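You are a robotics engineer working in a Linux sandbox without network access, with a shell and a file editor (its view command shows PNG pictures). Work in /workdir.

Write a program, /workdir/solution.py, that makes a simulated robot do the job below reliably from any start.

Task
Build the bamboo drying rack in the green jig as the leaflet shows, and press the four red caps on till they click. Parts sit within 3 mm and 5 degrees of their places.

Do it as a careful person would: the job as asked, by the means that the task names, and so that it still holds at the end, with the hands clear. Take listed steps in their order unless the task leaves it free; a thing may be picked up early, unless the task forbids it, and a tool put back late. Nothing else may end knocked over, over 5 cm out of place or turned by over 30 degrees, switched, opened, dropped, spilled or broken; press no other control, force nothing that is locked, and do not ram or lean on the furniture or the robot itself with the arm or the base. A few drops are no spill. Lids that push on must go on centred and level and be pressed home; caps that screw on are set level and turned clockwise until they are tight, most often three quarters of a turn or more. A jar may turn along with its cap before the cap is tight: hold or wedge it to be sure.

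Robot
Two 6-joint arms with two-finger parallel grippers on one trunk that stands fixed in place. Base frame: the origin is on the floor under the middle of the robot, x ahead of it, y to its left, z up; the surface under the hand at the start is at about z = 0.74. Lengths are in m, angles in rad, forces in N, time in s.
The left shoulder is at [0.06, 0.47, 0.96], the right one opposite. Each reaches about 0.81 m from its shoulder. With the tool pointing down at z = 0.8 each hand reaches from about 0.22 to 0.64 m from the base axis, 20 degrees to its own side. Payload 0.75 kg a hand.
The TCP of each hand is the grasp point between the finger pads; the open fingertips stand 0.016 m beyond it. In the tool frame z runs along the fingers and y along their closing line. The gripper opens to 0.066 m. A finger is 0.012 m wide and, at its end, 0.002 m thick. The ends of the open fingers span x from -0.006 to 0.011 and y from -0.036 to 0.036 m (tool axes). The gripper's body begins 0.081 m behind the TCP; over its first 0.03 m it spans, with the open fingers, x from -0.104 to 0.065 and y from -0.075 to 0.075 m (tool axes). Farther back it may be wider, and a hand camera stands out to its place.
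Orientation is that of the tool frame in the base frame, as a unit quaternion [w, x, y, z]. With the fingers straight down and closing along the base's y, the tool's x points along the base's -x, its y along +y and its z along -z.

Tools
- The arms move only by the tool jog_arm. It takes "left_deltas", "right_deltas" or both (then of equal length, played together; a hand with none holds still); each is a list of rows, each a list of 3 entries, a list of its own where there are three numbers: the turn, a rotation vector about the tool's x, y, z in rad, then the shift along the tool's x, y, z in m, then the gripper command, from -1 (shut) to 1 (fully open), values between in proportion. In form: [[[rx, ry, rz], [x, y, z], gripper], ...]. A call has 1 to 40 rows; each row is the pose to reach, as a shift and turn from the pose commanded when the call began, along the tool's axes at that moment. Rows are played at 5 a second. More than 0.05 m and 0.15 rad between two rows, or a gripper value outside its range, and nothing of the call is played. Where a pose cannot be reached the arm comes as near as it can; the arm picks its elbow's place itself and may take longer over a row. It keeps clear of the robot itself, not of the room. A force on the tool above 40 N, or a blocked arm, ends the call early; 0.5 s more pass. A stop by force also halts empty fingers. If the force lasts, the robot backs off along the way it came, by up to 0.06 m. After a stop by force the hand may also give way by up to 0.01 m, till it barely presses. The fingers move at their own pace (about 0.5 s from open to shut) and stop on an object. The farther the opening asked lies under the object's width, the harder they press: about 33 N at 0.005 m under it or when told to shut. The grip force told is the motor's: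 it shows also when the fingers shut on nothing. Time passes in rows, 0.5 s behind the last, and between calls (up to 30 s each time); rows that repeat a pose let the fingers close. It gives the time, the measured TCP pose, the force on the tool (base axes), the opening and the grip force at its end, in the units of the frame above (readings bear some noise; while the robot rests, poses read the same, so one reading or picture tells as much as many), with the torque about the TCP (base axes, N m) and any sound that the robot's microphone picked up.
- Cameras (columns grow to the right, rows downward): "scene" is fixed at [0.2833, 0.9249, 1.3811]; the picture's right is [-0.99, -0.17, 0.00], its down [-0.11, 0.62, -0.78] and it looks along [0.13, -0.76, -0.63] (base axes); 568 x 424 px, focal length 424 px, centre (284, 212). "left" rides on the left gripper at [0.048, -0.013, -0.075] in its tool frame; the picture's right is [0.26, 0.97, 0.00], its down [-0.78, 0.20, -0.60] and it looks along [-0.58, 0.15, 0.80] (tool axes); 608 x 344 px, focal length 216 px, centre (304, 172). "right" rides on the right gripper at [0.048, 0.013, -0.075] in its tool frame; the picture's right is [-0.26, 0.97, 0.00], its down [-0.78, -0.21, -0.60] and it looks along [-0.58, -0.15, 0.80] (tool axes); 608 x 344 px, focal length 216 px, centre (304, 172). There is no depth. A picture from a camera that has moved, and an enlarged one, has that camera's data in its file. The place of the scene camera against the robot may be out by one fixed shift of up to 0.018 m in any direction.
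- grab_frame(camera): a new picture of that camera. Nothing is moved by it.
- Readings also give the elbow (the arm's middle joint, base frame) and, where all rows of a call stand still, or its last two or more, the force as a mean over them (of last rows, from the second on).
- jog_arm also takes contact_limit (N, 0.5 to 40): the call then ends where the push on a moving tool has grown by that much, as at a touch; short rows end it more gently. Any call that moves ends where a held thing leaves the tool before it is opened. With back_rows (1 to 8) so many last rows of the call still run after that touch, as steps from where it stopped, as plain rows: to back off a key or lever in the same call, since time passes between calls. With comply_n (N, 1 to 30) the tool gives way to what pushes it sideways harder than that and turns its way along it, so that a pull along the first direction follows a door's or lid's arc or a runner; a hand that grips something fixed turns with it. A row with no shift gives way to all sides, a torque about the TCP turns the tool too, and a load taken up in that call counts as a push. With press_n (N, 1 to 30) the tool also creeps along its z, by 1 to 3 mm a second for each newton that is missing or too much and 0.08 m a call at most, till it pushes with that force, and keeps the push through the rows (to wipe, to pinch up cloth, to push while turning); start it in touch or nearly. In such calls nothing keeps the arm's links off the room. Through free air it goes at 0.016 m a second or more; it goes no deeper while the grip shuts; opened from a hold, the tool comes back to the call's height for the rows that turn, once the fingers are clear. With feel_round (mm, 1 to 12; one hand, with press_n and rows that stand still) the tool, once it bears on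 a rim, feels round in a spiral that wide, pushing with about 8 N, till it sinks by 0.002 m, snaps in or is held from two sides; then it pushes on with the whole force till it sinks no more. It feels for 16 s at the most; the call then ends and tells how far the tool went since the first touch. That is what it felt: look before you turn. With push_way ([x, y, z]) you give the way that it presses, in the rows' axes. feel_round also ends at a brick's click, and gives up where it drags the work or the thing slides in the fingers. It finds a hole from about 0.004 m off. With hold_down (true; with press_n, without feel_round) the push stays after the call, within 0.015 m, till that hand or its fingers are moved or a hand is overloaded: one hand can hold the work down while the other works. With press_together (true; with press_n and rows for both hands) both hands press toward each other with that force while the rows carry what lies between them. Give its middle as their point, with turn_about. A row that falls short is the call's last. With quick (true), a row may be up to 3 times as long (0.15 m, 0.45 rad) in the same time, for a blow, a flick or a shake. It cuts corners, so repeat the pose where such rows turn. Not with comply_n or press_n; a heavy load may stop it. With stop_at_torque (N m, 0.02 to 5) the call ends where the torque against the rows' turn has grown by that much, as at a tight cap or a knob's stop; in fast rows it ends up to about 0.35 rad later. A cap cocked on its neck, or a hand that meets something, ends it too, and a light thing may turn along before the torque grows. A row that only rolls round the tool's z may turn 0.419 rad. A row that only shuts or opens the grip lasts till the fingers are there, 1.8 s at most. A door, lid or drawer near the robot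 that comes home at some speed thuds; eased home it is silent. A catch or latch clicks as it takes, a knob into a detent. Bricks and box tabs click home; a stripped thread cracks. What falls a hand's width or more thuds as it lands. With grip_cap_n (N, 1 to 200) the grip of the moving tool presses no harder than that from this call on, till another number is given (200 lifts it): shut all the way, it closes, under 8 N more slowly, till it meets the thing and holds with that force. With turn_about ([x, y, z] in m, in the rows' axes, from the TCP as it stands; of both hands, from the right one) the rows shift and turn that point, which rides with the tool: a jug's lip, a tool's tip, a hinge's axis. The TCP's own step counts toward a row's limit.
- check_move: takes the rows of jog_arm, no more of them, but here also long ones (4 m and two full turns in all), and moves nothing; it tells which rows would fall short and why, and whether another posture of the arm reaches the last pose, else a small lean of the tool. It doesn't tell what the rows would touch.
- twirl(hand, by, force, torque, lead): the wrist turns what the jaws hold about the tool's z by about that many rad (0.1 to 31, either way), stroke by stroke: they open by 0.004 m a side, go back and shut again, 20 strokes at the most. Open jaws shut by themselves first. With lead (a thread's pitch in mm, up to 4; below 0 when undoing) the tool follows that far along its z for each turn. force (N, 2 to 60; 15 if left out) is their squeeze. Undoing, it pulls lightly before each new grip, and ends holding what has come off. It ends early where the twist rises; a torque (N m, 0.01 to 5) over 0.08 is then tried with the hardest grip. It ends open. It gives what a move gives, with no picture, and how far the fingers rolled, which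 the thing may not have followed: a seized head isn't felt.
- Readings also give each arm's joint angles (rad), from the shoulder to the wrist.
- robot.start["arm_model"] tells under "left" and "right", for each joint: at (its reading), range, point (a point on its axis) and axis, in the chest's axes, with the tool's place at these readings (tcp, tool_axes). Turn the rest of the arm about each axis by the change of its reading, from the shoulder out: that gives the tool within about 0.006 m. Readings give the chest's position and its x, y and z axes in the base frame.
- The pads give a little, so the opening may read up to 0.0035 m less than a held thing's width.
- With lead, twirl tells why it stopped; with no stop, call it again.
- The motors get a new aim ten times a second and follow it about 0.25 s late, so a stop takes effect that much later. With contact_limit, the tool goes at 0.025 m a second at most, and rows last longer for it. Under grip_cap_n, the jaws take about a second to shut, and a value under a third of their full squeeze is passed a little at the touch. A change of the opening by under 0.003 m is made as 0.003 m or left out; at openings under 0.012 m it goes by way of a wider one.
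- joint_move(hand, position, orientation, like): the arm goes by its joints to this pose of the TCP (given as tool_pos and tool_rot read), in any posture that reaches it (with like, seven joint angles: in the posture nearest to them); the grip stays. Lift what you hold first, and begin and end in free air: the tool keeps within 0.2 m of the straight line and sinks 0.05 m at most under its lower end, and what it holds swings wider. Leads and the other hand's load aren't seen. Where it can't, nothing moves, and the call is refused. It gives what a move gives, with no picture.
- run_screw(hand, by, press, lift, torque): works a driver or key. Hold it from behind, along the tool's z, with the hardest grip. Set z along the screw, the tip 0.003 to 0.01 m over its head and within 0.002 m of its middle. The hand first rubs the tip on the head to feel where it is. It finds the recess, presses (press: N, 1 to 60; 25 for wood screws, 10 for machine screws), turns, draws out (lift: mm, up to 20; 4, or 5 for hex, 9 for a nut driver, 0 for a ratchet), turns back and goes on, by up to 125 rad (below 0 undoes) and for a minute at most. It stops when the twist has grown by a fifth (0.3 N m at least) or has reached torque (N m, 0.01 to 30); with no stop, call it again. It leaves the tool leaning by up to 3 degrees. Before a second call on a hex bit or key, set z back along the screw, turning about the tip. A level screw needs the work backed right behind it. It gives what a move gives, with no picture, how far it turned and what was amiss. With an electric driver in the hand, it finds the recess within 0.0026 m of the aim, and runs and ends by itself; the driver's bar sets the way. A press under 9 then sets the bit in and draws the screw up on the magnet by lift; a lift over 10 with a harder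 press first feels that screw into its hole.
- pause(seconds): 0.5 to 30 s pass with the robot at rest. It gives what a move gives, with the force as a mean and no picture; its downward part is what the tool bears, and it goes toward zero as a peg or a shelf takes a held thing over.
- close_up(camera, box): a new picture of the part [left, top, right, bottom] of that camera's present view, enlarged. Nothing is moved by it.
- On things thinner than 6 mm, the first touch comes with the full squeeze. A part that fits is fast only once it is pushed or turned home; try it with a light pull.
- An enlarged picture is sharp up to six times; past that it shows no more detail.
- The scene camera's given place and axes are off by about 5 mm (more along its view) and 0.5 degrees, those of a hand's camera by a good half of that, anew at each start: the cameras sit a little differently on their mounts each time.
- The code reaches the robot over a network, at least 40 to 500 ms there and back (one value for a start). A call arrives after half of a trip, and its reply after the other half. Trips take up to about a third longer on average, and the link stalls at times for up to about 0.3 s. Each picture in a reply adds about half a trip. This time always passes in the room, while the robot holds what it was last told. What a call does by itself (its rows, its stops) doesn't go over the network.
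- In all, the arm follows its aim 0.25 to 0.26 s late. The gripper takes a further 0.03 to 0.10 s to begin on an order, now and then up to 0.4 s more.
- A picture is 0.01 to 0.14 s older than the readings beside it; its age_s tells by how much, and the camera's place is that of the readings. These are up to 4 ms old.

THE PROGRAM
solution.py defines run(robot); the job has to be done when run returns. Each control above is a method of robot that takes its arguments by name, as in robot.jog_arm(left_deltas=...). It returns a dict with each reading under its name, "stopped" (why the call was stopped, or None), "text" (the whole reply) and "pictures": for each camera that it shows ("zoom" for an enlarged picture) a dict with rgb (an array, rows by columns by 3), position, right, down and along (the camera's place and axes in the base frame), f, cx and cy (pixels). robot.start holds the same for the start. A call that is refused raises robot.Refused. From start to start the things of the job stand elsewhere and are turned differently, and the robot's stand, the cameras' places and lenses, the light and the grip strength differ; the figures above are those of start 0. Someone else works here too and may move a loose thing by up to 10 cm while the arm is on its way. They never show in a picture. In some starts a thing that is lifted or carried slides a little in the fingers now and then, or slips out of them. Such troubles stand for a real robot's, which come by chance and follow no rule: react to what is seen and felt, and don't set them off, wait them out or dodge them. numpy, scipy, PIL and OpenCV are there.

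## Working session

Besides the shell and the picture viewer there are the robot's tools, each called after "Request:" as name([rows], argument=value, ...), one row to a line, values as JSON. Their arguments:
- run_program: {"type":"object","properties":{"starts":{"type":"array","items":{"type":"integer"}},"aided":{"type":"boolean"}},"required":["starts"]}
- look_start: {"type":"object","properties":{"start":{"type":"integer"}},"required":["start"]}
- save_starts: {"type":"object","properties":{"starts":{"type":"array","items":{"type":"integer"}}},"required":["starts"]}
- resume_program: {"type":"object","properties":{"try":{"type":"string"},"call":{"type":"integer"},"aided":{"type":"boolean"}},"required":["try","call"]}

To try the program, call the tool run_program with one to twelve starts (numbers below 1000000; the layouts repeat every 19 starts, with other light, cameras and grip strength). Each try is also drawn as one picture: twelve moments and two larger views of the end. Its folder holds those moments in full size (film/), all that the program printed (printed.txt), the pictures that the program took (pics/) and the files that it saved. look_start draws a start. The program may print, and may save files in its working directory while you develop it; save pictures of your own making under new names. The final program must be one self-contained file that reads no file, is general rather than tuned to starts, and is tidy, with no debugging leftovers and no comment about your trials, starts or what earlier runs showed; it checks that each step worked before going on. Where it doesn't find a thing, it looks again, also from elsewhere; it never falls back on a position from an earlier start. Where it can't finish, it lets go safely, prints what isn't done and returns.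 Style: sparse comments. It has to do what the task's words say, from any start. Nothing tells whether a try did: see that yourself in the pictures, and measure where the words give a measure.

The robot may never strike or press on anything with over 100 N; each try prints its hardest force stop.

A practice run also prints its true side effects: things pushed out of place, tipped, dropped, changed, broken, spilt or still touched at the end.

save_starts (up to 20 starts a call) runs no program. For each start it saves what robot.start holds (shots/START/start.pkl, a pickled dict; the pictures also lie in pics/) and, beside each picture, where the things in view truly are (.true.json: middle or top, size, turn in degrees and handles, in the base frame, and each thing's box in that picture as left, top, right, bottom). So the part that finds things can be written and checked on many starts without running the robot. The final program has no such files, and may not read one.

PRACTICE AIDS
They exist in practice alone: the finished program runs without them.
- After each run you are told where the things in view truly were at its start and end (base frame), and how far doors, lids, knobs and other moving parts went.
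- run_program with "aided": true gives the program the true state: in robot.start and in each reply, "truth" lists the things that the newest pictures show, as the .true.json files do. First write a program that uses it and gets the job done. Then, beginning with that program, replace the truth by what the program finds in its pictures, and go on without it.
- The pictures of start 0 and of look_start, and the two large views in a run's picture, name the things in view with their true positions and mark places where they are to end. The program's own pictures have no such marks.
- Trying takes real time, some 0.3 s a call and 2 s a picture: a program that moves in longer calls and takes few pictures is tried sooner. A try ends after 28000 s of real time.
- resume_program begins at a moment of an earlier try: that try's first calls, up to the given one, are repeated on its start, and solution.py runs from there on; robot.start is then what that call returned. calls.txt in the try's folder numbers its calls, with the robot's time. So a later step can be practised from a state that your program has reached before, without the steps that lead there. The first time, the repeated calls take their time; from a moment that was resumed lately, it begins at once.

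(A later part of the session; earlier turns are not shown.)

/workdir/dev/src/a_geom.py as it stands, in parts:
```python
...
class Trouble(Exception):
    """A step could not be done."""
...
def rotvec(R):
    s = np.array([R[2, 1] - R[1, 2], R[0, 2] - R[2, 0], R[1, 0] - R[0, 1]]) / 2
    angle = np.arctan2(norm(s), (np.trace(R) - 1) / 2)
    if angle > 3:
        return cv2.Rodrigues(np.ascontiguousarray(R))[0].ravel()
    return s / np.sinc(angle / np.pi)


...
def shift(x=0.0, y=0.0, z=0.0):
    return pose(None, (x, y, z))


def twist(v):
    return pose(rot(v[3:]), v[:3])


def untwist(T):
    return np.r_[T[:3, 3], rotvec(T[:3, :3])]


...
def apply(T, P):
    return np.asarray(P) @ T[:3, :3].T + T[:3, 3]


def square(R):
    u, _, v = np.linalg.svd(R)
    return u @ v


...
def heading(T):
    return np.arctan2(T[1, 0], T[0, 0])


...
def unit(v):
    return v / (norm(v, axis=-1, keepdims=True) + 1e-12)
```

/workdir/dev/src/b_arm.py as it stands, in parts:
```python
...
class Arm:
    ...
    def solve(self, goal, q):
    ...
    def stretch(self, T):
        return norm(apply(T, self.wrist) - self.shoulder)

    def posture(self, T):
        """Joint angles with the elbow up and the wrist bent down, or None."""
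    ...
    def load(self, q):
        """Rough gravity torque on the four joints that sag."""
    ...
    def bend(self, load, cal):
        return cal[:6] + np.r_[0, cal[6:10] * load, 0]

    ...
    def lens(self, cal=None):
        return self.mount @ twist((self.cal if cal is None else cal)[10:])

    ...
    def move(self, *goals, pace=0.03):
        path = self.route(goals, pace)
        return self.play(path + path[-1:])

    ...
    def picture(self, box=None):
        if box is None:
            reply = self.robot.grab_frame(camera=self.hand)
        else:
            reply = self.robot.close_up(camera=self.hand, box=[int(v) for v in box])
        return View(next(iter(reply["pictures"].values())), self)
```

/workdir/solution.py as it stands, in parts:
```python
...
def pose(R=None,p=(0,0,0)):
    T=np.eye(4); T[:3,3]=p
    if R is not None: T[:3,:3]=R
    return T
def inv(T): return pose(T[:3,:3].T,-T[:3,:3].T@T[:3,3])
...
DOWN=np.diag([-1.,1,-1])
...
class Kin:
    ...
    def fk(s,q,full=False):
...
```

View /workdir/pics/a.png

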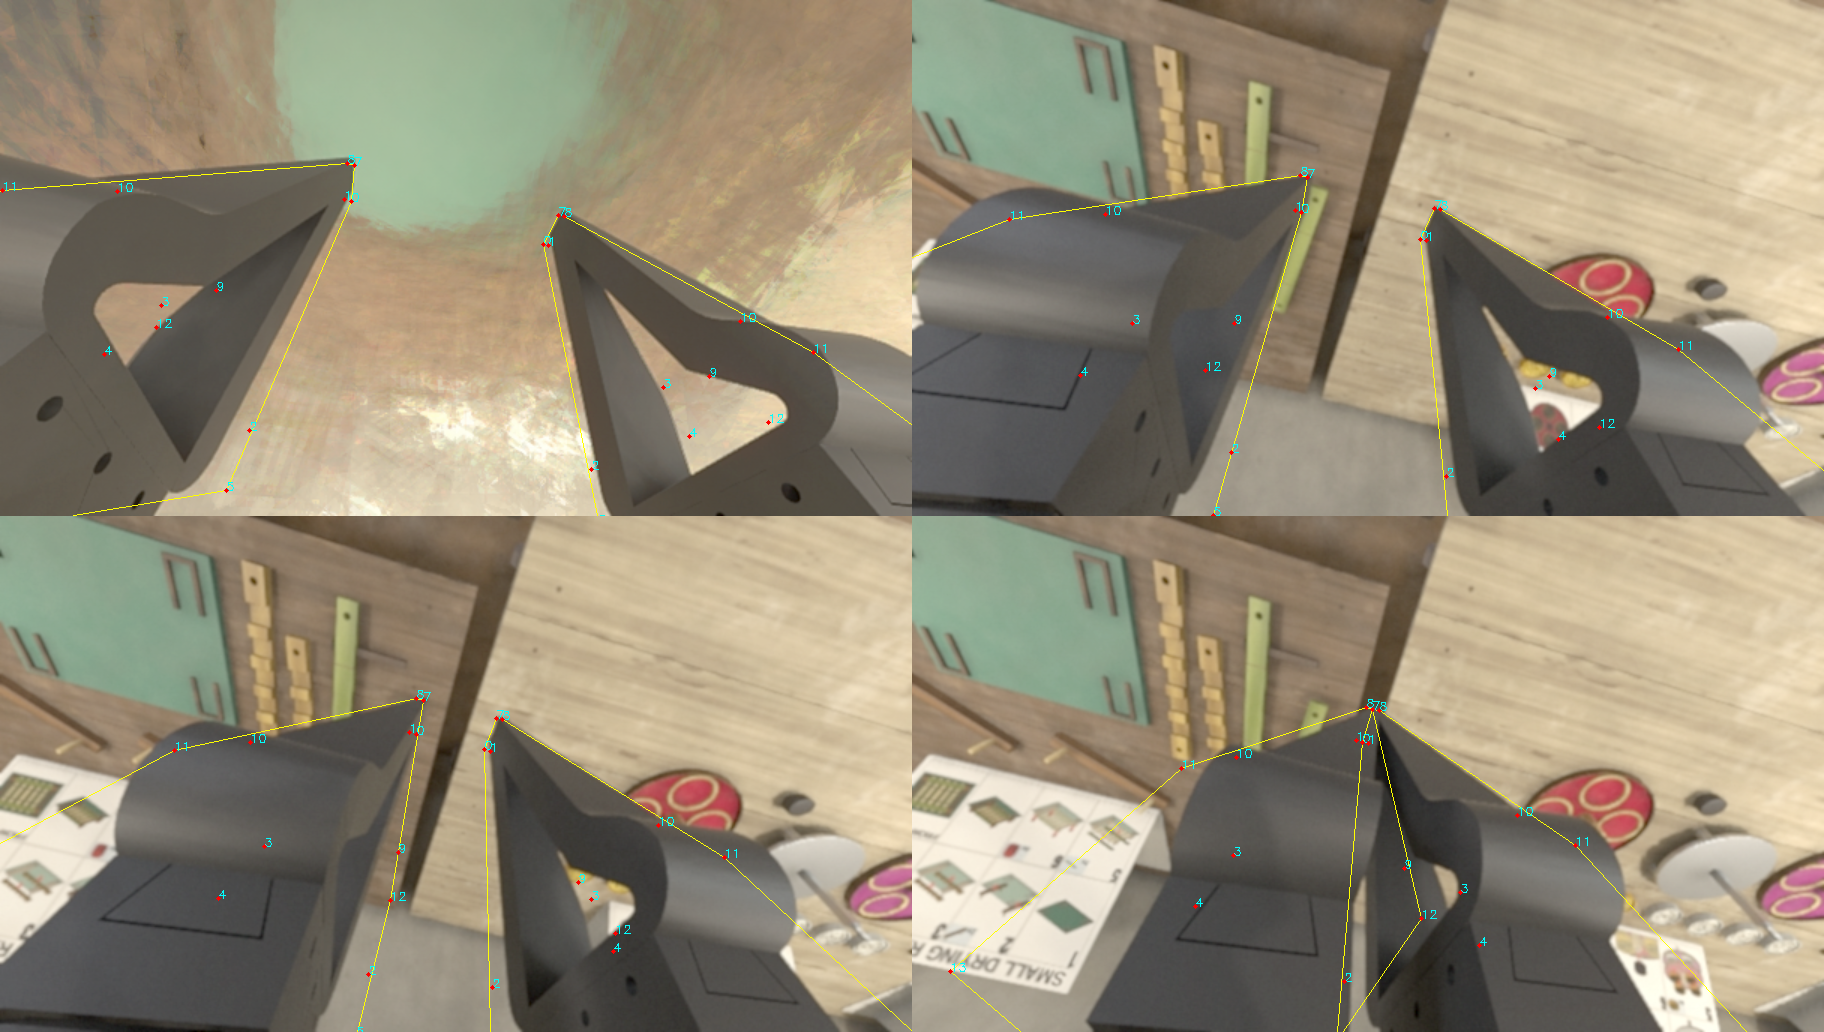

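```bash
cd /workdir; cat > dev/src/c_shapes.py <<'E'

# ---------------------------------------------------------------- shapes

TABLE, PLATE, WALL, FOOT, DOWEL, RAIL, SLAT, COVER, CAP, FINGER, OTHER = range(11)
HALF_WIDTH = 0.012
DOWEL_X, HOLE_X, NOTCH_PITCH = 0.075, 0.122, 0.042
PLATE_HEIGHT = 0.012


def box(xs, ys, zs, material):
    lo, hi = np.sort(np.array([xs, ys, zs]) * MM, axis=1).T
    return lo, hi, material


def circle(x, radius, z, n=24):
    a = np.arange(n) * 2 * np.pi / n
    out = np.c_[np.cos(a), np.sin(a), 0 * a]
    return out * radius + [x, 0, z], np.cross([0, 0, 1], out)


class Shape:
    """Boxes and upright pins (x, radius, bottom, top, round end, material); the origin is under the middle."""

    def __init__(self, name, boxes=(), pins=(), holes=(), nodes=(), step=3 * MM):
        self.name, self.pins = name, pins
        self.lo, self.hi, self.materials = (np.array([b[k] for b in boxes]) for k in range(3))
        if boxes:
            self.length, self.height = 2 * self.hi[:, 0].max(), self.hi[:, 2].max()
            self.material = boxes[0][2]
        else:
            self.length, self.height, self.material = 2 * pins[0][1], pins[0][3], pins[0][5]
        edges = [self.box_edge(lo, hi, axis, a, b, step)
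                 for lo, hi, _ in boxes for axis in range(3) for a in (0, 1) for b in (0, 1)]
        edges += [circle(x, r, z, 40) for x, r, z0, z1, blunt, _ in pins if not blunt for z in (z0, z1)]
        self.edges = [np.vstack(e) for e in zip(*edges)]
        across = np.linspace(-9 * MM, 9 * MM, 10)
        self.holes = [circle(x, 4.8 * MM, self.height) for x in holes]
        self.nodes = [(np.c_[x + 0 * across, across, self.height + 0 * across], np.tile([0.0, 1, 0], (10, 1)))
                      for x in nodes]

    @staticmethod
    def box_edge(lo, hi, axis, a, b, step):
        size = hi[axis] - lo[axis]
        n = max(2, int(size / (step if size > 0.03 else step / 1.5)))
        P = np.empty((n, 3))
        P[:, axis] = lo[axis] + size * (np.arange(n) + 0.5) / n
        P[:, (axis + 1) % 3] = (lo, hi)[a][(axis + 1) % 3]
        P[:, (axis + 2) % 3] = (lo, hi)[b][(axis + 2) % 3]
        return P, np.tile(np.eye(3)[axis], (n, 1))

    def outline(self, eye):
        """Edge points with their directions, as seen from the eye."""
        edges = [self.edges]
        for x, r, z0, z1, blunt, _ in self.pins:
            top = z1 - r * blunt
            to_eye = eye - [x, 0, top]
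            slant = np.arccos(min(1, r / norm(to_eye[:2])))
            z = np.linspace(z0 + MM, top - MM, 14)
            for a in np.arctan2(to_eye[1], to_eye[0]) + np.array([-slant, slant]):
                edges.append((np.c_[x + r * np.cos(a) + 0 * z, r * np.sin(a) + 0 * z, z],
                              np.tile([0.0, 0, 1], (len(z), 1))))
            if blunt:
                side = unit(np.cross([0, 0, 1], to_eye))
                up = unit(np.cross(to_eye, side))
                a = np.linspace(0.2, np.pi - 0.2, 9)[:, None]
                edges.append(([x, 0, top] + r * (side * np.cos(a) + up * np.sin(a)), up * np.cos(a) - side * np.sin(a)))
        return [np.vstack(e) for e in zip(*edges)]

    def cast(self, eye, rays):
        """Depth and material of the first hit of each ray."""
        depths, materials = [], list(self.materials)
        with np.errstate(divide="ignore", invalid="ignore"):
            if materials:
                a, b = (self.lo - eye) / rays[:, None], (self.hi - eye) / rays[:, None]
                near, far = np.minimum(a, b).max(2), np.maximum(a, b).min(2)
                depths = list(np.where((far >= near) & (near > 0), near, np.inf).T)
            for x, r, z0, z1, blunt, material in self.pins:
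                o = eye - [x, 0, z1 - r * blunt]
                a, b = ball_span(o[:2], rays[:, :2], r)
                c, d = (z0 - eye[2]) / rays[:, 2], -o[2] / rays[:, 2]
                near, far = np.maximum(a, np.minimum(c, d)), np.minimum(b, np.maximum(c, d))
                depth = np.where((far >= near) & (near > 0), near, np.inf)
                if blunt:
                    near = ball_span(o, rays, r)[0]
                    depth = np.minimum(depth, np.where(near > 0, near, np.inf))
                depths.append(depth)
                materials.append(material)
        depths = np.array(depths)
        return depths.min(0), np.array(materials)[depths.argmin(0)]

    def distance(self, P):
        """Signed distance of each point to the shape."""
        gaps = []
        if len(self.materials):
            d = np.maximum(self.lo - P[:, None], P[:, None] - self.hi)
            gaps = list((norm(np.maximum(d, 0), axis=2) + np.minimum(d.max(2), 0)).T)
        for x, r, z0, z1, _, _ in self.pins:
            d = np.c_[np.hypot(P[:, 0] - x, P[:, 1]) - r, np.maximum(z0 - P[:, 2], P[:, 2] - z1)]
            gaps.append(norm(np.maximum(d, 0), axis=1) + np.minimum(d.max(1), 0))
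        return np.min(gaps, axis=0)


def ball_span(origin, rays, radius):
    a, b = (rays * rays).sum(1), rays @ origin
    root = np.sqrt(b * b - a * (origin @ origin - radius ** 2))
    return (-b - root) / a, (-b + root) / a


def jig_shape():
    boxes = [box((-114.7, 114.7), (-154.7, 154.7), (-12, 0), PLATE)]
    for s in (-1, 1):
        for y in (-122, 122):
            boxes.append(box((s * 100.8, s * 106.8), (y - 18.8, y + 18.8), (0, 6), WALL))
            boxes += [box((s * 45, s * 100.8), (y + t * 12.8, y + t * 18.8), (0, 6), WALL) for t in (-1, 1)]
    return Shape("jig", boxes, step=4 * MM)


def rail_shape():
    edges = [-140] + [42 * k + s * 12.8 for k in range(-2, 3) for s in (-1, 1)] + [140]
    teeth = [box(edges[i:i + 2], (-12, 12), (8, 16), RAIL) for i in range(0, 12, 2)]
    return Shape("rail", [box((-140, 140), (-12, 12), (0, 8), RAIL)] + teeth, holes=(-HOLE_X, HOLE_X))


JIG = jig_shape()
SHAPES = {
    "foot": Shape("foot", [box((-100, 100), (-12, 12), (0, 18), FOOT)],
                  [(x, 0.004, 0.018, 0.054, 1, DOWEL) for x in (-DOWEL_X, DOWEL_X)]),
    "rail": rail_shape(),
    "slat": Shape("slat", [box((-100, 100), (-12, 12), (0, 8), SLAT)], nodes=(-0.035, 0.035)),
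    "cover": Shape("cover", [box((-140, 140), (-12, 12), (0, 8), COVER)], holes=(-HOLE_X, HOLE_X), nodes=(-0.06, 0.06)),
    "cap": Shape("cap", pins=[(0, 0.0095, 0, 0.018, 0, CAP)]),
}
COUNTS = {"foot": 2, "rail": 2, "slat": 5, "cover": 2, "cap": 4}

# Hulls of a finger's blade and knuckle in the tool frame, y counted from its pad.
FINGER_HULLS = [np.array(hull) * MM for hull in (
    [(s * x, y, z) for s in (-1, 1) for x, y, z in ((6, 0, 16), (6, 2.5, 16), (15, 24, -24), (18, 1.5, -50))],
    [(x, y, z) for y in (2, 34) for x, z in ((-19, -48), (-22, -62), (14, -24), (21, -30), (26, -42), (24, -62))])]

E
cat > dev/src/d_colour.py <<'E'

def likeness(rgb, tint):
    c = rgb.astype(np.float32) + 6
    g = (c[..., 1] - c[..., 0]) / (c[..., 1] + c[..., 0])
    p = np.zeros(rgb.shape[:-1] + (11,), np.float32)
    p[..., PLATE] = np.clip(g / 0.05 + 0.3, 0, 1) * ((c[..., 1] - c[..., 2]) / (c[..., 1] + c[..., 2]) > 0.02) * (c[..., 2] > 0.62 * c[..., 1])
    p[..., FINGER] = (1 - p[..., PLATE]) * (g > -0.045)
    p[..., TABLE] = p[..., WALL] = 1 - p[..., PLATE] - p[..., FINGER]
    return p

E
cat > dev/src/e_vision.py <<'E'

# ---------------------------------------------------------------- pictures

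def camera_pose(picture):
    return pose(square(np.array([picture["right"], picture["down"], picture["along"]]).T), picture["position"])


class View:
    """A picture with its camera's true pose and the pixels that the fingers leave free."""

    def __init__(self, picture, arm=None):
        self.rgb, self.arm = np.asarray(picture["rgb"]), arm
        self.f, self.centre = picture["f"], np.array([picture["cx"], picture["cy"]]) - 0.5
        self.size = np.array(self.rgb.shape[1::-1])
        self.T = camera_pose(picture)
        self.free = np.ones(self.rgb.shape[:2], np.uint8)
        if arm:
            self.q = arm.solve(self.T @ inv(arm.mount), arm.q)[0]
            self.load, self.gap = arm.load(self.q), arm.gap
            self.update()
        trace("view", self)

    def tool(self, cal=None):
        return self.arm.fk(self.q + self.arm.bend(self.load, self.arm.cal if cal is None else cal))

    def update(self):
        self.T = self.tool() @ self.arm.lens()
        self.free[:] = 1
        for side in (-1, 1):
            for hull in FINGER_HULLS:
                X = apply(inv(self.arm.lens()), (hull + [0, self.gap / 2, 0]) * [1, side, 1])
                outline = cv2.convexHull(self.pixels(X).astype(np.int32))
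                cv2.fillConvexPoly(self.free, outline, 0)
                cv2.polylines(self.free, [outline], True, 0, int(2 + self.f / 70))

    @property
    def tint(self):
        return self.arm.tint if self.arm else None

    def pixels(self, X):
        return self.f * X[..., :2] / np.maximum(X[..., 2:], 1e-3) + self.centre

    def project(self, P):
        return self.pixels(apply(inv(self.T), P))

    def rays(self, uv):
        return np.c_[(uv - self.centre) / self.f, np.ones(len(uv))] @ self.T[:3, :3].T

    def clear(self, uv):
        inside = ((uv >= 1) & (uv < self.size - 2)).all(-1)
        ij = np.where(inside[..., None], uv + 0.5, 0).astype(int)
        return inside & (self.free[ij[..., 1], ij[..., 0]] > 0)

    def colours(self, uv):
        return cv2.remap(self.rgb, uv.astype(np.float32), None, cv2.INTER_LINEAR,
                         borderMode=cv2.BORDER_REPLICATE).astype(np.float32)

    def cast(self, uv, things):
        rays = self.rays(uv)
        depth, material = np.full(len(uv), np.inf), np.full(len(uv), TABLE)
        for shape, T in things:
            d, m = shape.cast(apply(inv(T), self.T[:3, 3]), rays @ T[:3, :3])
            material = np.where(d < depth, m, material)
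            depth = np.minimum(d, depth)
        return depth, material


def visible(view, P, D, T, things):
    """Those edge points that show in the view, with their pixels and the normals there."""
    X = apply(inv(view.T) @ T, P)
    uv = view.pixels(X)
    keep = np.flatnonzero((X[:, 2] > 0.02) & view.clear(uv))
    keep = keep[view.cast(uv[keep], things)[0] > X[keep, 2] - 0.6 * MM]
    along = unit(view.project(apply(T, P[keep] + 1e-4 * D[keep])) - uv[keep])
    return P[keep], uv[keep], along[:, ::-1] * [-1, 1], view.f / X[keep, 2]


def profiles(view, uv, normal, reach):
    s = np.arange(-reach - 3, reach + 3.01, 0.5)
    grid = uv[:, None] + normal[:, None] * s[:, None]
    along = normal[:, None, ::-1] * [-1, 1]
    return s[6:-6], sum(view.colours(grid + k * along) for k in (-1, 0, 1)) / 3, view.clear(grid)


def peaks(s, score, strength, least):
    """Where each row of the score is highest, refined on the strength."""
    rows = np.arange(len(score))
    crest = np.zeros(score.shape, bool)
    crest[:, 1:-1] = (strength[:, 1:-1] >= strength[:, :-2]) & (strength[:, 1:-1] >= strength[:, 2:])
    score = score * crest
    j = np.clip((score * np.exp(-0.5 * (s / s[-1]) ** 2)).argmax(1), 1, len(s) - 2)
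    a, b, c = (strength[rows, j + k] for k in (-1, 0, 1))
    return s[j] + 0.25 * np.clip((a - c) / (a - 2 * b + c - 1e-6), -2, 2), score[rows, j] > least


def find_edges(view, shape, T, others, reach):
    """Matches the outline and marks of the shape with the picture: points, pixels, normals, points tried."""
    things = [(shape, T)] + others
    found, tried = [], 0
    P, uv, normal, scale = visible(view, *shape.outline(apply(inv(T), view.T[:3, 3])), T, things)
    if len(P):
        (_, m0), (d1, m1), (d2, m2), (_, m3) = (view.cast(uv + normal * s, things) for s in (-2.5, -0.25, 0.25, 2.5))
        own = np.r_[shape.materials, [pin[5] for pin in shape.pins]]
        flip = np.isin(m2, own) & (~np.isin(m1, own) | np.isin(m2, (PLATE, DOWEL)))
        inner, normal = np.where(flip, m2, m1), np.where(flip[:, None], -normal, normal)
        keep = (m0 == m1) & (m2 == m3) & (m1 != m2) & view.clear(uv + 3 * normal) & view.clear(uv - 3 * normal)
        P, uv, normal, inner = P[keep], uv[keep], normal[keep], inner[keep]
    if len(P):
        s, colour, clear = profiles(view, uv, normal, int(np.clip(reach * np.median(scale), 3, 45)))
        like = likeness(colour, view.tint)
        mine = np.take_along_axis(like, inner[:, None, None], 2)[..., 0]
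        slope = norm(colour[:, 8:-4] - colour[:, 4:-8], axis=2) / (norm(colour[:, 6:-6], axis=2) + 30)
        fits = mine[:, 1:-11] * (1 - mine[:, 11:-1] - like[:, 11:-1, FINGER]) * clear[:, 1:-11] * clear[:, 11:-1]
        at, good = peaks(s, np.sqrt(slope) * fits * (fits > 0.15), slope, 0.04)
        found.append((P[good], (uv + normal * at[:, None])[good], normal[good]))
        tried += len(P)
    for marks, is_hole in ((shape.holes, True), (shape.nodes, False)):
        for mark in marks if reach < 6 * MM else ():
            P, uv, normal, scale = visible(view, *mark, T, things)
            if len(P) < 5 or scale.min() < 1200:
                continue
            if is_hole:
                middle = view.project(apply(T, mark[0].mean(0)))
                normal = normal * np.sign(((uv - middle) * normal).sum(1))[:, None]
            s, colour, clear = profiles(view, uv, normal, int(np.clip(reach * np.median(scale), 3, 20)))
            light = np.log(colour[..., 1] + 10)
            if is_hole:
                strength = light[:, 8:-4] - light[:, 4:-8]
                strength = strength * colour[:, 6:-6, 1] / colour[..., 1].max(1, keepdims=True).clip(1)
            else:
                light = cv2.GaussianBlur(light, (0, 0), max(0.8, np.median(scale) * 0.8 * MM), sigmaY=0.01)
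                strength = np.minimum(light[:, :-12], light[:, 12:]) - light[:, 6:-6]
            at, good = peaks(s, strength * clear[:, 6:-6], strength, 0.08 if is_hole else 0.025)
            found.append((P[good], (uv + normal * at[:, None])[good], normal[good]))
    if not found:
        return np.zeros((0, 3)), np.zeros((0, 2)), np.zeros((0, 2)), 0
    return *(np.vstack(column) for column in zip(*found)), tried


class Fit:
    """The pose of a shape that best explains some views, given a guess and its spread along the shape's axes."""

    def __init__(self, shape, guess, views, spread, others=(), reaches=(6, 3, 1.5, 1), start=None):
        prior = np.diag(np.asarray(spread, float) ** -2)
        self.T = guess if start is None else start
        for reach in np.array(reaches) * MM:
            matches = [find_edges(view, shape, self.T, list(others), reach) for view in views]
            for step in range(5):
                H, g = prior.copy(), -prior @ untwist(inv(guess) @ self.T)
                self.information, self.support = np.zeros((6, 6)), 0
                for view, (P, uv, normal, _) in zip(views, matches):
                    M = inv(view.T) @ self.T
                    X = apply(M, P)
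                    miss = ((uv - view.pixels(X)) * normal).sum(1)
                    scale = view.f / X[:, 2]
                    push = np.c_[normal, -(normal * X[:, :2]).sum(1) / X[:, 2]] * scale[:, None] @ M[:3, :3]
                    J = np.c_[push, np.cross(P, push)]
                    noise = np.hypot(0.4, 0.15 * MM * scale)
                    width = np.maximum(1.5 * noise, reach * scale * 0.55 ** (step + 1))
                    w = 1 / (1 + (miss / width) ** 2) ** 2 / noise ** 2 / (1 + len(P) / 40)
                    self.information += J.T @ (J * w[:, None])
                    g += J.T @ (w * miss)
                    self.support += (np.abs(miss) < 2.5 * noise).sum()
                self.T = self.T @ twist(np.linalg.solve(H + self.information, g))
        self.tried = sum(m[3] for m in matches)
        self.share = min(1, self.support / max(self.tried, 1))
        self.spread = np.sqrt(np.diag(np.linalg.inv(prior + self.information)))
        trace("fit", self, shape, views, matches)


class Chart:
    """What the views show on a level plane: the likeness to each material, cell by cell."""

    def __init__(self, corner, size, z, cell):
        self.corner, self.cell = np.array(corner), cell
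        i, j = np.mgrid[:int(size[0] / cell), :int(size[1] / cell)]
        self.points = np.dstack([corner[0] + i * cell, corner[1] + j * cell, z + 0 * i])
        self.sum = np.zeros(i.shape + (OTHER + 1,), np.float32)
        self.weight = np.zeros(i.shape, np.float32)

    def add(self, view):
        X = apply(inv(view.T), self.points)
        uv = view.pixels(X)
        seen = view.clear(uv) & (X[..., 2] > 0.02)
        sight = view.T[:3, 3] - self.points[seen]
        steep = np.clip(sight[:, 2] / norm(sight, axis=1), 0, 1)
        like = likeness(view.colours(uv)[seen], view.tint)
        weight = (np.minimum(view.f / X[seen, 2] / 500, 2) * steep ** 2) ** 2 * (1 - 0.9 * like[:, FINGER])
        self.sum[seen] += like * weight[:, None]
        self.weight[seen] += weight

    def evidence(self, *materials):
        return (2 * self.sum[..., list(materials)].sum(2) - self.weight) / (self.weight + 0.01)

    def rectangles(self, evidence, length, width, rim, turns):
        """For each cell, the best match with a rectangle that has a rim of something else, and its heading."""
        n = int((np.hypot(length, width) / 2 + rim) / self.cell) + 2
        x, y = np.mgrid[-n:n + 1, -n:n + 1] * self.cell
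        best, turned = np.full(evidence.shape, -9.0), np.zeros(evidence.shape)
        for a in turns:
            out = np.maximum(np.abs(x * np.cos(a) + y * np.sin(a)) - length / 2,
                             np.abs(y * np.cos(a) - x * np.sin(a)) - width / 2)
            inside, around = out < 0, (out > rim / 4) & (out < rim)
            kernel = (inside / inside.sum() - around / around.sum()).astype(np.float32) / 2
            score = cv2.filter2D(evidence, -1, kernel, borderType=cv2.BORDER_CONSTANT)
            turned[score > best] = a
            best = np.maximum(best, score)
        return best, turned

E
cat > dev/src/f_calib.py <<'E'

# ---------------------------------------------------------------- looking

FREE_SPREAD = np.r_[[0.03] * 3, [0.1] * 3]


def tool_turn(yaw, lean=0.0, roll=0.0):
    """Fingers down, leaning toward the heading yaw; the hand's camera looks that way too."""
    return rz(yaw) @ rx(roll) @ ry(-lean) @ DOWN


class Eyes:
    """Finds the jig, calibrates both arms on it and chooses where to look from."""

    def __init__(self, robot):
        self.robot = robot
        self.arms = {hand: Arm(robot, hand) for hand in HANDS}
        self.table = 0.74
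        self.jig = None
        self.sightings = []
        for arm in self.arms.values():
            arm.tint = None

    def other(self, arm):
        return self.arms["right" if arm.hand == "left" else "left"]

    def park(self, arm):
        spot = arm.shoulder + [0.24, arm.side * 0.02, 0.1]
        if norm(arm.tool[:3, 3] - spot) > 0.04:
            self.travel(arm, pose(DOWN, spot), self.table + 0.16)

    def travel(self, arm, goal, height, pace=0.035):
        """Moves to the goal, no lower than the height on the way."""
        here, goals = arm.tool, []
        if norm(goal[:2, 3] - here[:2, 3]) > 0.03 or norm(rotvec(goal[:3, :3] @ here[:3, :3].T)) > 0.3:
            for T in (here, goal):
                above = shift(z=height - T[2, 3]) @ T
                if T[2, 3] < height - 0.005 and arm.posture(above) is not None:
                    goals.append(above)
        return arm.move(*goals, goal, pace=pace)

    def viewpoint(self, arm, target, yaw, lean, distance, sight=(-0.33, 0, 0.94)):
        """The tool pose from which the camera sees the target in that direction, or None."""
        R = tool_turn(yaw, lean)
        T = pose(R, target - R @ (unit(np.array(sight)) * distance + arm.mount[:3, 3]))
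        behind = self.jig is not None and T[0, 3] > self.jig[0, 3] + 0.16
        if T[2, 3] < self.table + 0.11 or T[0, 3] < 0.2 or behind or arm.side * T[1, 3] < -0.12:
            return None
        return T if arm.posture(T) is not None and arm.stretch(T) < arm.span - 0.02 else None

    def frame(self, arm, points, margin=14):
        """A picture enlarged on the points."""
        first = self.robot.start["pictures"][arm.hand]
        size = np.array(first["rgb"].shape[1::-1])
        X = apply(inv(arm.tool @ arm.lens()), points)
        X = X[X[:, 2] > 0.02]
        if not len(X):
            return arm.picture()
        uv = first["f"] * X[:, :2] / X[:, 2:] + [first["cx"], first["cy"]]
        lo, hi = np.clip(uv.min(0) - margin, 0, size), np.clip(uv.max(0) + margin, 0, size)
        share = max(((hi - lo) / size).max(), 0.2)
        if share > 0.9:
            return arm.picture()
        lo = np.clip((lo + hi - share * size) / 2, 0, size * (1 - share))
        return arm.picture(np.r_[lo, lo + share * size])

    def spot_jig(self, views):
        chart = Chart((0.0, -0.9), (1.0, 1.8), self.table + PLATE_HEIGHT, 0.005)
        for view in views:
            chart.add(view)
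        score, turned = chart.rectangles(chart.evidence(PLATE), 0.23, 0.31, 0.03, np.arange(-90, 90, 3) * DEG)
        at = np.unravel_index(score.argmax(), score.shape)
        return pose(rz(turned[at]), chart.points[at]) if score[at] > 0.25 else None

    def find_jig(self):
        for arm in self.arms.values():
            self.park(arm)
        scene = View(next(iter(self.robot.grab_frame(camera="scene")["pictures"].values())))
        self.jig = self.spot_jig([scene])
        for arm in self.arms.values():
            for y in (0.1, 0.35):
                if self.jig is None:
                    self.travel(arm, pose(DOWN, (0.3, arm.side * y, self.table + 0.33)), self.table + 0.2)
                    self.jig = self.spot_jig([arm.picture()])
            self.park(arm)
        if self.jig is None:
            raise Trouble("the green jig was not found")

    def sight_jig(self, view, guess, reaches):
        fit = Fit(JIG, guess, [view], FREE_SPREAD, reaches=reaches)
        if fit.share < 0.6 or fit.support < 100:
            return None
        floor = np.diag(np.r_[[0.15 * MM] * 3, [0.03 * DEG] * 3] ** 2)
        spread = np.linalg.inv(fit.information + np.diag(FREE_SPREAD ** -2)) + floor
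        return view, inv(view.T) @ fit.T, np.linalg.cholesky(np.linalg.inv(spread)).T

    def adjust(self):
        """Solves for the jig's pose and both arms' errors from all sightings."""
        arms = list(self.arms.values())

        def unpack(v):
            cals = {arm.hand: CAL_MEAN + CAL_SPREAD * v[4 + 16 * i:20 + 16 * i] for i, arm in enumerate(arms)}
            return pose(rz(v[3] / 100), v[:3] / 100), cals

        def misses(v):
            jig, cals = unpack(v)
            out = [v[4:]]
            for view, seen, weight in self.sightings:
                cal = cals[view.arm.hand]
                e = weight @ untwist(inv(jig) @ view.tool(cal) @ view.arm.lens(cal) @ seen)
                out.append(e * (1 + e @ e / 25) ** -0.25)
            return np.concatenate(out)

        v = np.concatenate([100 * self.jig[:3, 3], [100 * heading(self.jig)]]
                           + [(arm.cal - CAL_MEAN) / CAL_SPREAD for arm in arms])
        result = least_squares(misses, v, max_nfev=8, ftol=1e-3)
        self.jig, cals = unpack(result.x)
        for arm in arms:
            arm.cal = cals[arm.hand]
        self.table = self.jig[2, 3] - PLATE_HEIGHT
        trace("adjust", self, result)

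    def calibration_poses(self, arm, count):
        random = np.random.default_rng(0)
        options = []
        for _ in range(1500):
            yaw, lean = -arm.side * random.uniform(-0.6, 2.0), random.uniform(-0.45, 0.6)
            target = apply(self.jig, np.r_[random.uniform(-0.04, 0.04, 2), 0])
            T = self.viewpoint(arm, target, yaw, lean, random.uniform(0.22, 0.55), (-0.42, random.uniform(-0.1, 0.1), 0.9))
            if T is not None:
                options.append((T, arm.posture(T) * [2, 1.5, 1.5, 1.5, 1, 0.7], norm(T[:3, 3] - target)))
            if len(options) == 120:
                break
        if not options:
            raise Trouble("the jig is out of sight")
        chosen = [min(options, key=lambda o: abs(o[2] - 0.3) + norm(rotvec(o[0][:3, :3] @ DOWN)) / 5)]
        while len(chosen) < count:
            chosen.append(max(options, key=lambda o: min(norm(o[1] - c[1]) for c in chosen) / (0.15 + o[2])))
        tour = [chosen.pop(0)]
        while chosen:
            tour.append(chosen.pop(int(np.argmin([norm(c[1] - tour[-1][1]) for c in chosen]))))
        return [T for T, _, _ in tour]

    def calibrate(self):
        corners = np.array([(x, y, 0) for x in (-0.115, 0.115) for y in (-0.155, 0.155)])
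        views = []
        for arm in sorted(self.arms.values(), key=lambda a: norm(a.shoulder - self.jig[:3, 3])):
            seen = 0
            for T in self.calibration_poses(arm, 12):
                self.travel(arm, T, self.table + 0.12)
                view = self.frame(arm, apply(self.jig, corners), 14 if seen > 1 else 45)
                views.append(view)
                sighting = self.sight_jig(view, self.jig, (12, 6, 3, 1.5)) if seen else None
                if sighting is None:
                    guess = self.spot_jig([view])
                    sighting = None if guess is None else self.sight_jig(view, guess, (25, 15, 8, 4, 2, 1.5))
                if sighting:
                    self.sightings.append(sighting)
                    seen += 1
                    if seen in (1, 2, 4, 7):
                        self.adjust()
            if seen < 4:
                raise Trouble(f"the {arm.hand} camera could not make out the jig")
            self.park(arm)
        self.adjust()
        for view in views:
            view.update()
        self.sightings = [s for s in (self.sight_jig(view, self.jig, (3, 1.5)) for view in views) if s]
        self.adjust()
        for view in views:
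            view.update()
        return views

E
cat > dev/collect.py <<'E'

import pickle, time
LOG=[]
def trace(kind,*a):
    if kind=='view': LOG.append(a[0])
    if kind=='jog' and a[1]['stopped']: print('STOP',a[1]['stopped'])
    if kind=='fit' and a[1] is JIG and False: print('fit',a[0].support,a[0].tried)
    if kind=='adjust':
        e,r=a; n=len(e.sightings)
        if n>18: print('adjust',n,'cost %.0f'%r.cost,'jig',(e.jig[:3,3]*1e3).round(1),round(heading(e.jig)/DEG,2),np.linalg.norm(r.fun[32:].reshape(-1,6),axis=1).round(1))
def run(robot):
    np.set_printoptions(precision=4,suppress=True,linewidth=200)
    t0=time.process_time()
    e=Eyes(robot); e.find_jig(); print('rough',e.jig[:3,3])
    e.calibrate()
    for a in e.arms.values(): print(a.hand,(a.cal[:10]/DEG).round(2),(a.cal[10:13]*1e3).round(1),(a.cal[13:]/DEG).round(2))
    truth={}
    def note(r):
        for t in r.get('truth',[]): truth[(t['name'],tuple(np.round(t['centre'],2)))]=t
    note(robot.start)
    jx,jy=e.jig[:2,3]; n0=len(LOG)
    for arm in e.arms.values():
        ys=[y for y in jy+np.arange(-0.45,0.5,0.18) if arm.side*y>0]
        for y in ys:
            for x,leans in((jx+0.0,(-0.25,0,0.2)),(jx+0.2,(0,0.2,0.4))):
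                T=next((T for lean in leans for yaw in(0,-0.3*arm.side,-0.6*arm.side) if (T:=e.viewpoint(arm,np.array([x,y,e.table]),yaw,lean,0.36,(-0.45,0,0.9))) is not None),None)
                if T is None: print('no view',x,y); continue
                e.travel(arm,T,e.table+0.12)
                r=robot.grab_frame(camera=arm.hand); note(r); View(r['pictures'][arm.hand],arm)
                if x>jx+0.1: arm.picture([152,40,456,212])
        e.park(arm)
    print('cpu',time.process_time()-t0)
    pickle.dump(dict(jig=e.jig,n0=n0,truth=list(truth.values()),views=[dict(rgb=v.rgb,f=v.f,centre=v.centre,T=v.T,free=v.free,hand=v.arm.hand if v.arm else None) for v in LOG]),open('views.pkl','wb'))
E
cat dev/src/*.py dev/collect.py > solution.py
```

```text
(no output)
```

Request:
run_program(starts=[4], aided=true)

```text
start 4: the program ran to its end; ended at 152 s after 85 calls; force stops 0; side effects: none; picture: runs/010_start4/film.png
truly, at the start (base frame, m): dowelled foot middle [0.622, 0.372, 0.767], turned -3.0 degrees; notched rail middle [0.477, 0.518, 0.748], turned 7.0 degrees; green cover strip middle [0.469, 0.644, 0.756], turned 0.0 degrees; dowelled foot middle [0.602, 0.133, 0.767], turned 6.0 degrees; notched rail middle [0.447, 0.585, 0.748], turned -1.0 degrees; green cover strip middle [0.435, 0.693, 0.756], turned 0.0 degrees; bamboo slat middle [0.397, 0.1, 0.756], turned -1.0 degrees; bamboo slat middle [0.38, 0.057, 0.756], turned 0.0 degrees; bamboo slat middle [0.421, 0.005, 0.756], turned -5.0 degrees; bamboo slat middle [0.387, -0.063, 0.756], turned -2.0 degrees; bamboo slat middle [0.397, -0.124, 0.756], turned 2.0 degrees; dowel cap middle [0.533, 0.082, 0.749], turned -139.0 degrees; dowel cap middle [0.583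, -0.139, 0.749], turned -25.0 degrees; dowel cap middle [0.561, 0.295, 0.749], turned -66.0 degrees; dowel cap middle [0.602, -0.017, 0.749], turned 176.0 degrees; red cracker pack middle [0.36, -0.225, 0.75], turned -2.0 degrees
truly, at the end (base frame, m): dowelled foot middle [0.622, 0.372, 0.767], turned -3.0 degrees; notched rail middle [0.477, 0.518, 0.748], turned 7.0 degrees; green cover strip middle [0.469, 0.644, 0.756], turned 0.0 degrees; dowelled foot middle [0.602, 0.133, 0.767], turned 6.0 degrees; notched rail middle [0.447, 0.585, 0.748], turned -1.0 degrees; green cover strip middle [0.435, 0.693, 0.756], turned 0.0 degrees; bamboo slat middle [0.397, 0.1, 0.756], turned -1.0 degrees; bamboo slat middle [0.38, 0.057, 0.756], turned 0.0 degrees; bamboo slat middle [0.421, 0.005, 0.756], turned -5.0 degrees; bamboo slat middle [0.387, -0.063, 0.756], turned -2.0 degrees; bamboo slat middle [0.397, -0.124, 0.756], turned 2.0 degrees; dowel cap middle [0.533, 0.082, 0.749], turned -139.0 degrees; dowel cap middle [0.583, -0.139, 0.749], turned -25.0 degrees; dowel cap middle [0.561, 0.295, 0.749], turned -66.0 degrees; dowel cap middle [0.602, -0.017, 0.749], turned 176.0 degrees; noodle cracker box right front ear middle [0.324, -0.466, 0.741], turned to -0.0 degrees (shut 90.0, open 0.0)
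truly, parts that move: noodle cracker box right front ear turns from 90 (shut) to 0 (open) degrees: -0 at the start, -0 to -0 on the way, -0 at the end
rough [0.42  0.32  0.752]
adjust 19 cost 88 jig [412.2 309.4 751.9] -0.36 [2.4 2.2 1.7 4.4 2.8 2.3 2.9 2.7 4.7 3.5 3.7 3.8 2.8 2.6 2.4 2.7 2.1 1.4 1.6]
adjust 24 cost 102 jig [412.4 309.9 752.1] -0.29 [2.4 2.2 1.7 4.4 2.8 2.3 2.9 2.6 4.7 3.5 3.7 3.9 3.  2.8 2.9 2.7 2.4 1.8 1.7 1.4 3.  1.8 1.8 1.6]
adjust 24 cost 100 jig [412.5 309.8 752.1] -0.3 [2.3 2.  1.6 4.4 2.6 2.4 2.9 2.6 4.3 3.2 3.7 4.  2.9 2.8 3.  2.7 2.4 1.8 1.7 1.3 3.1 1.8 1.8 1.6]
left [-0.92  0.16 -0.12  3.68 -0.33  1.91 -0.03 -0.03 -0.13  0.1 ] [ 1.2  2.3 -1.8] [-0.47  0.14  0.07]
right [ 0.29 -0.14 -0.04 -2.27  0.58  1.36  0.02  0.    0.17 -0.06] [ 0.9 -0.   2. ] [-0.12  0.03  0.02]
cpu 6.949449673999999
```

```bash
cd /workdir && ls -la . dev dev/src runs && wc -l dev/src/*.py
```

```text
.:
total 72
drwxr-xr-x  7 agent agent  4096 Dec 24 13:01 .
drwxr-xr-x 22 root  root   4096 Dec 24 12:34 ..
drwxr-xr-x  3 agent agent  4096 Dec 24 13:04 dev
drwxr-xr-x  2 agent agent  4096 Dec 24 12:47 pics
drwxr-xr-x 14 agent agent  4096 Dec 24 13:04 runs
drwxr-xr-x 21 agent agent  4096 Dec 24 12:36 shots
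-rw-r--r--  1 agent agent 36939 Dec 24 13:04 solution.py
drwxr-xr-x  3 agent agent  4096 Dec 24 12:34 start0

dev:
total 6708
drwxr-xr-x 3 agent agent    4096 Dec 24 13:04 .
drwxr-xr-x 7 agent agent    4096 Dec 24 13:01 ..
-rw-r--r-- 1 agent agent 3311865 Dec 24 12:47 cal.pkl
-rw-r--r-- 1 agent agent    1352 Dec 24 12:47 cal.py
-rw-r--r-- 1 agent agent 3461186 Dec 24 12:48 cal2.pkl
-rw-r--r-- 1 agent agent    3327 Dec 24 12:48 cal2.py
-rw-r--r-- 1 agent agent    1762 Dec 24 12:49 cal3.py
-rw-r--r-- 1 agent agent    1852 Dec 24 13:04 collect.py
-rw-r--r-- 1 agent agent    1699 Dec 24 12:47 dims.py
-rw-r--r-- 1 agent agent    1599 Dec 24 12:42 e2.py
-rw-r--r-- 1 agent agent    2043 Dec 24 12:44 e3.py
-rw-r--r-- 1 agent agent    1179 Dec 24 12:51 e4.py
-rw-r--r-- 1 agent agent    1151 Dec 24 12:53 e5.py
-rw-r--r-- 1 agent agent    1799 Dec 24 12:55 e6.py
-rw-r--r-- 1 agent agent    1265 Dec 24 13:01 fing.py
-rw-r--r-- 1 agent agent    1172 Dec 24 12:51 fr.py
-rw-r--r-- 1 agent agent     777 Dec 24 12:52 fr2.py
-rw-r--r-- 1 agent agent     741 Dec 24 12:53 fr3.py
-rw-r--r-- 1 agent agent    1951 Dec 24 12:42 k0.py
-rw-r--r-- 1 agent agent    1400 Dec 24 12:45 meas.py
-rw-r--r-- 1 agent agent     686 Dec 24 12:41 mont.py
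-rw-r--r-- 1 agent agent     981 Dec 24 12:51 plot.py
drwxr-xr-x 2 agent agent    4096 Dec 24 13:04 src
-rw-r--r-- 1 agent agent    3844 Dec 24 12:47 v0.py

dev/src:
total 52
drwxr-xr-x 2 agent agent  4096 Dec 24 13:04 .
drwxr-xr-x 3 agent agent  4096 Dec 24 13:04 ..
-rw-r--r-- 1 agent agent  1720 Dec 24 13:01 a_geom.py
-rw-r--r-- 1 agent agent  7620 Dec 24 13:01 b_arm.py
-rw-r--r-- 1 agent agent  6698 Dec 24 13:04 c_shapes.py
-rw-r--r-- 1 agent agent   456 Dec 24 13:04 d_colour.py
-rw-r--r-- 1 agent agent 10656 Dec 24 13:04 e_vision.py
-rw-r--r-- 1 agent agent  7937 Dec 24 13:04 f_calib.py

runs:
total 56
drwxr-xr-x 14 agent agent 4096 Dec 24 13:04 .
drwxr-xr-x  7 agent agent 4096 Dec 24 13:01 ..
drwxr-xr-x  4 agent agent 4096 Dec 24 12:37 002_start0
drwxr-xr-x  3 agent agent 4096 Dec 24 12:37 003_start9
drwxr-xr-x  4 agent agent 4096 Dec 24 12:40 004_start0
drwxr-xr-x  4 agent agent 4096 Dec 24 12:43 005_start0
drwxr-xr-x  4 agent agent 4096 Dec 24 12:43 005_start2
drwxr-xr-x  4 agent agent 4096 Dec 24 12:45 006_start1
drwxr-xr-x  4 agent agent 4096 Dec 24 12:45 006_start9
drwxr-xr-x  4 agent agent 4096 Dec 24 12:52 007_start3
drwxr-xr-x  4 agent agent 4096 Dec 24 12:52 007_start5
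drwxr-xr-x  4 agent agent 4096 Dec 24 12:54 008_start5
drwxr-xr-x  4 agent agent 4096 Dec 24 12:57 009_start5
drwxr-xr-x  4 agent agent 4096 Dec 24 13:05 010_start4
   93 dev/src/a_geom.py
  171 dev/src/b_arm.py
  139 dev/src/c_shapes.py
   10 dev/src/d_colour.py
  209 dev/src/e_vision.py
  173 dev/src/f_calib.py
  795 total
```

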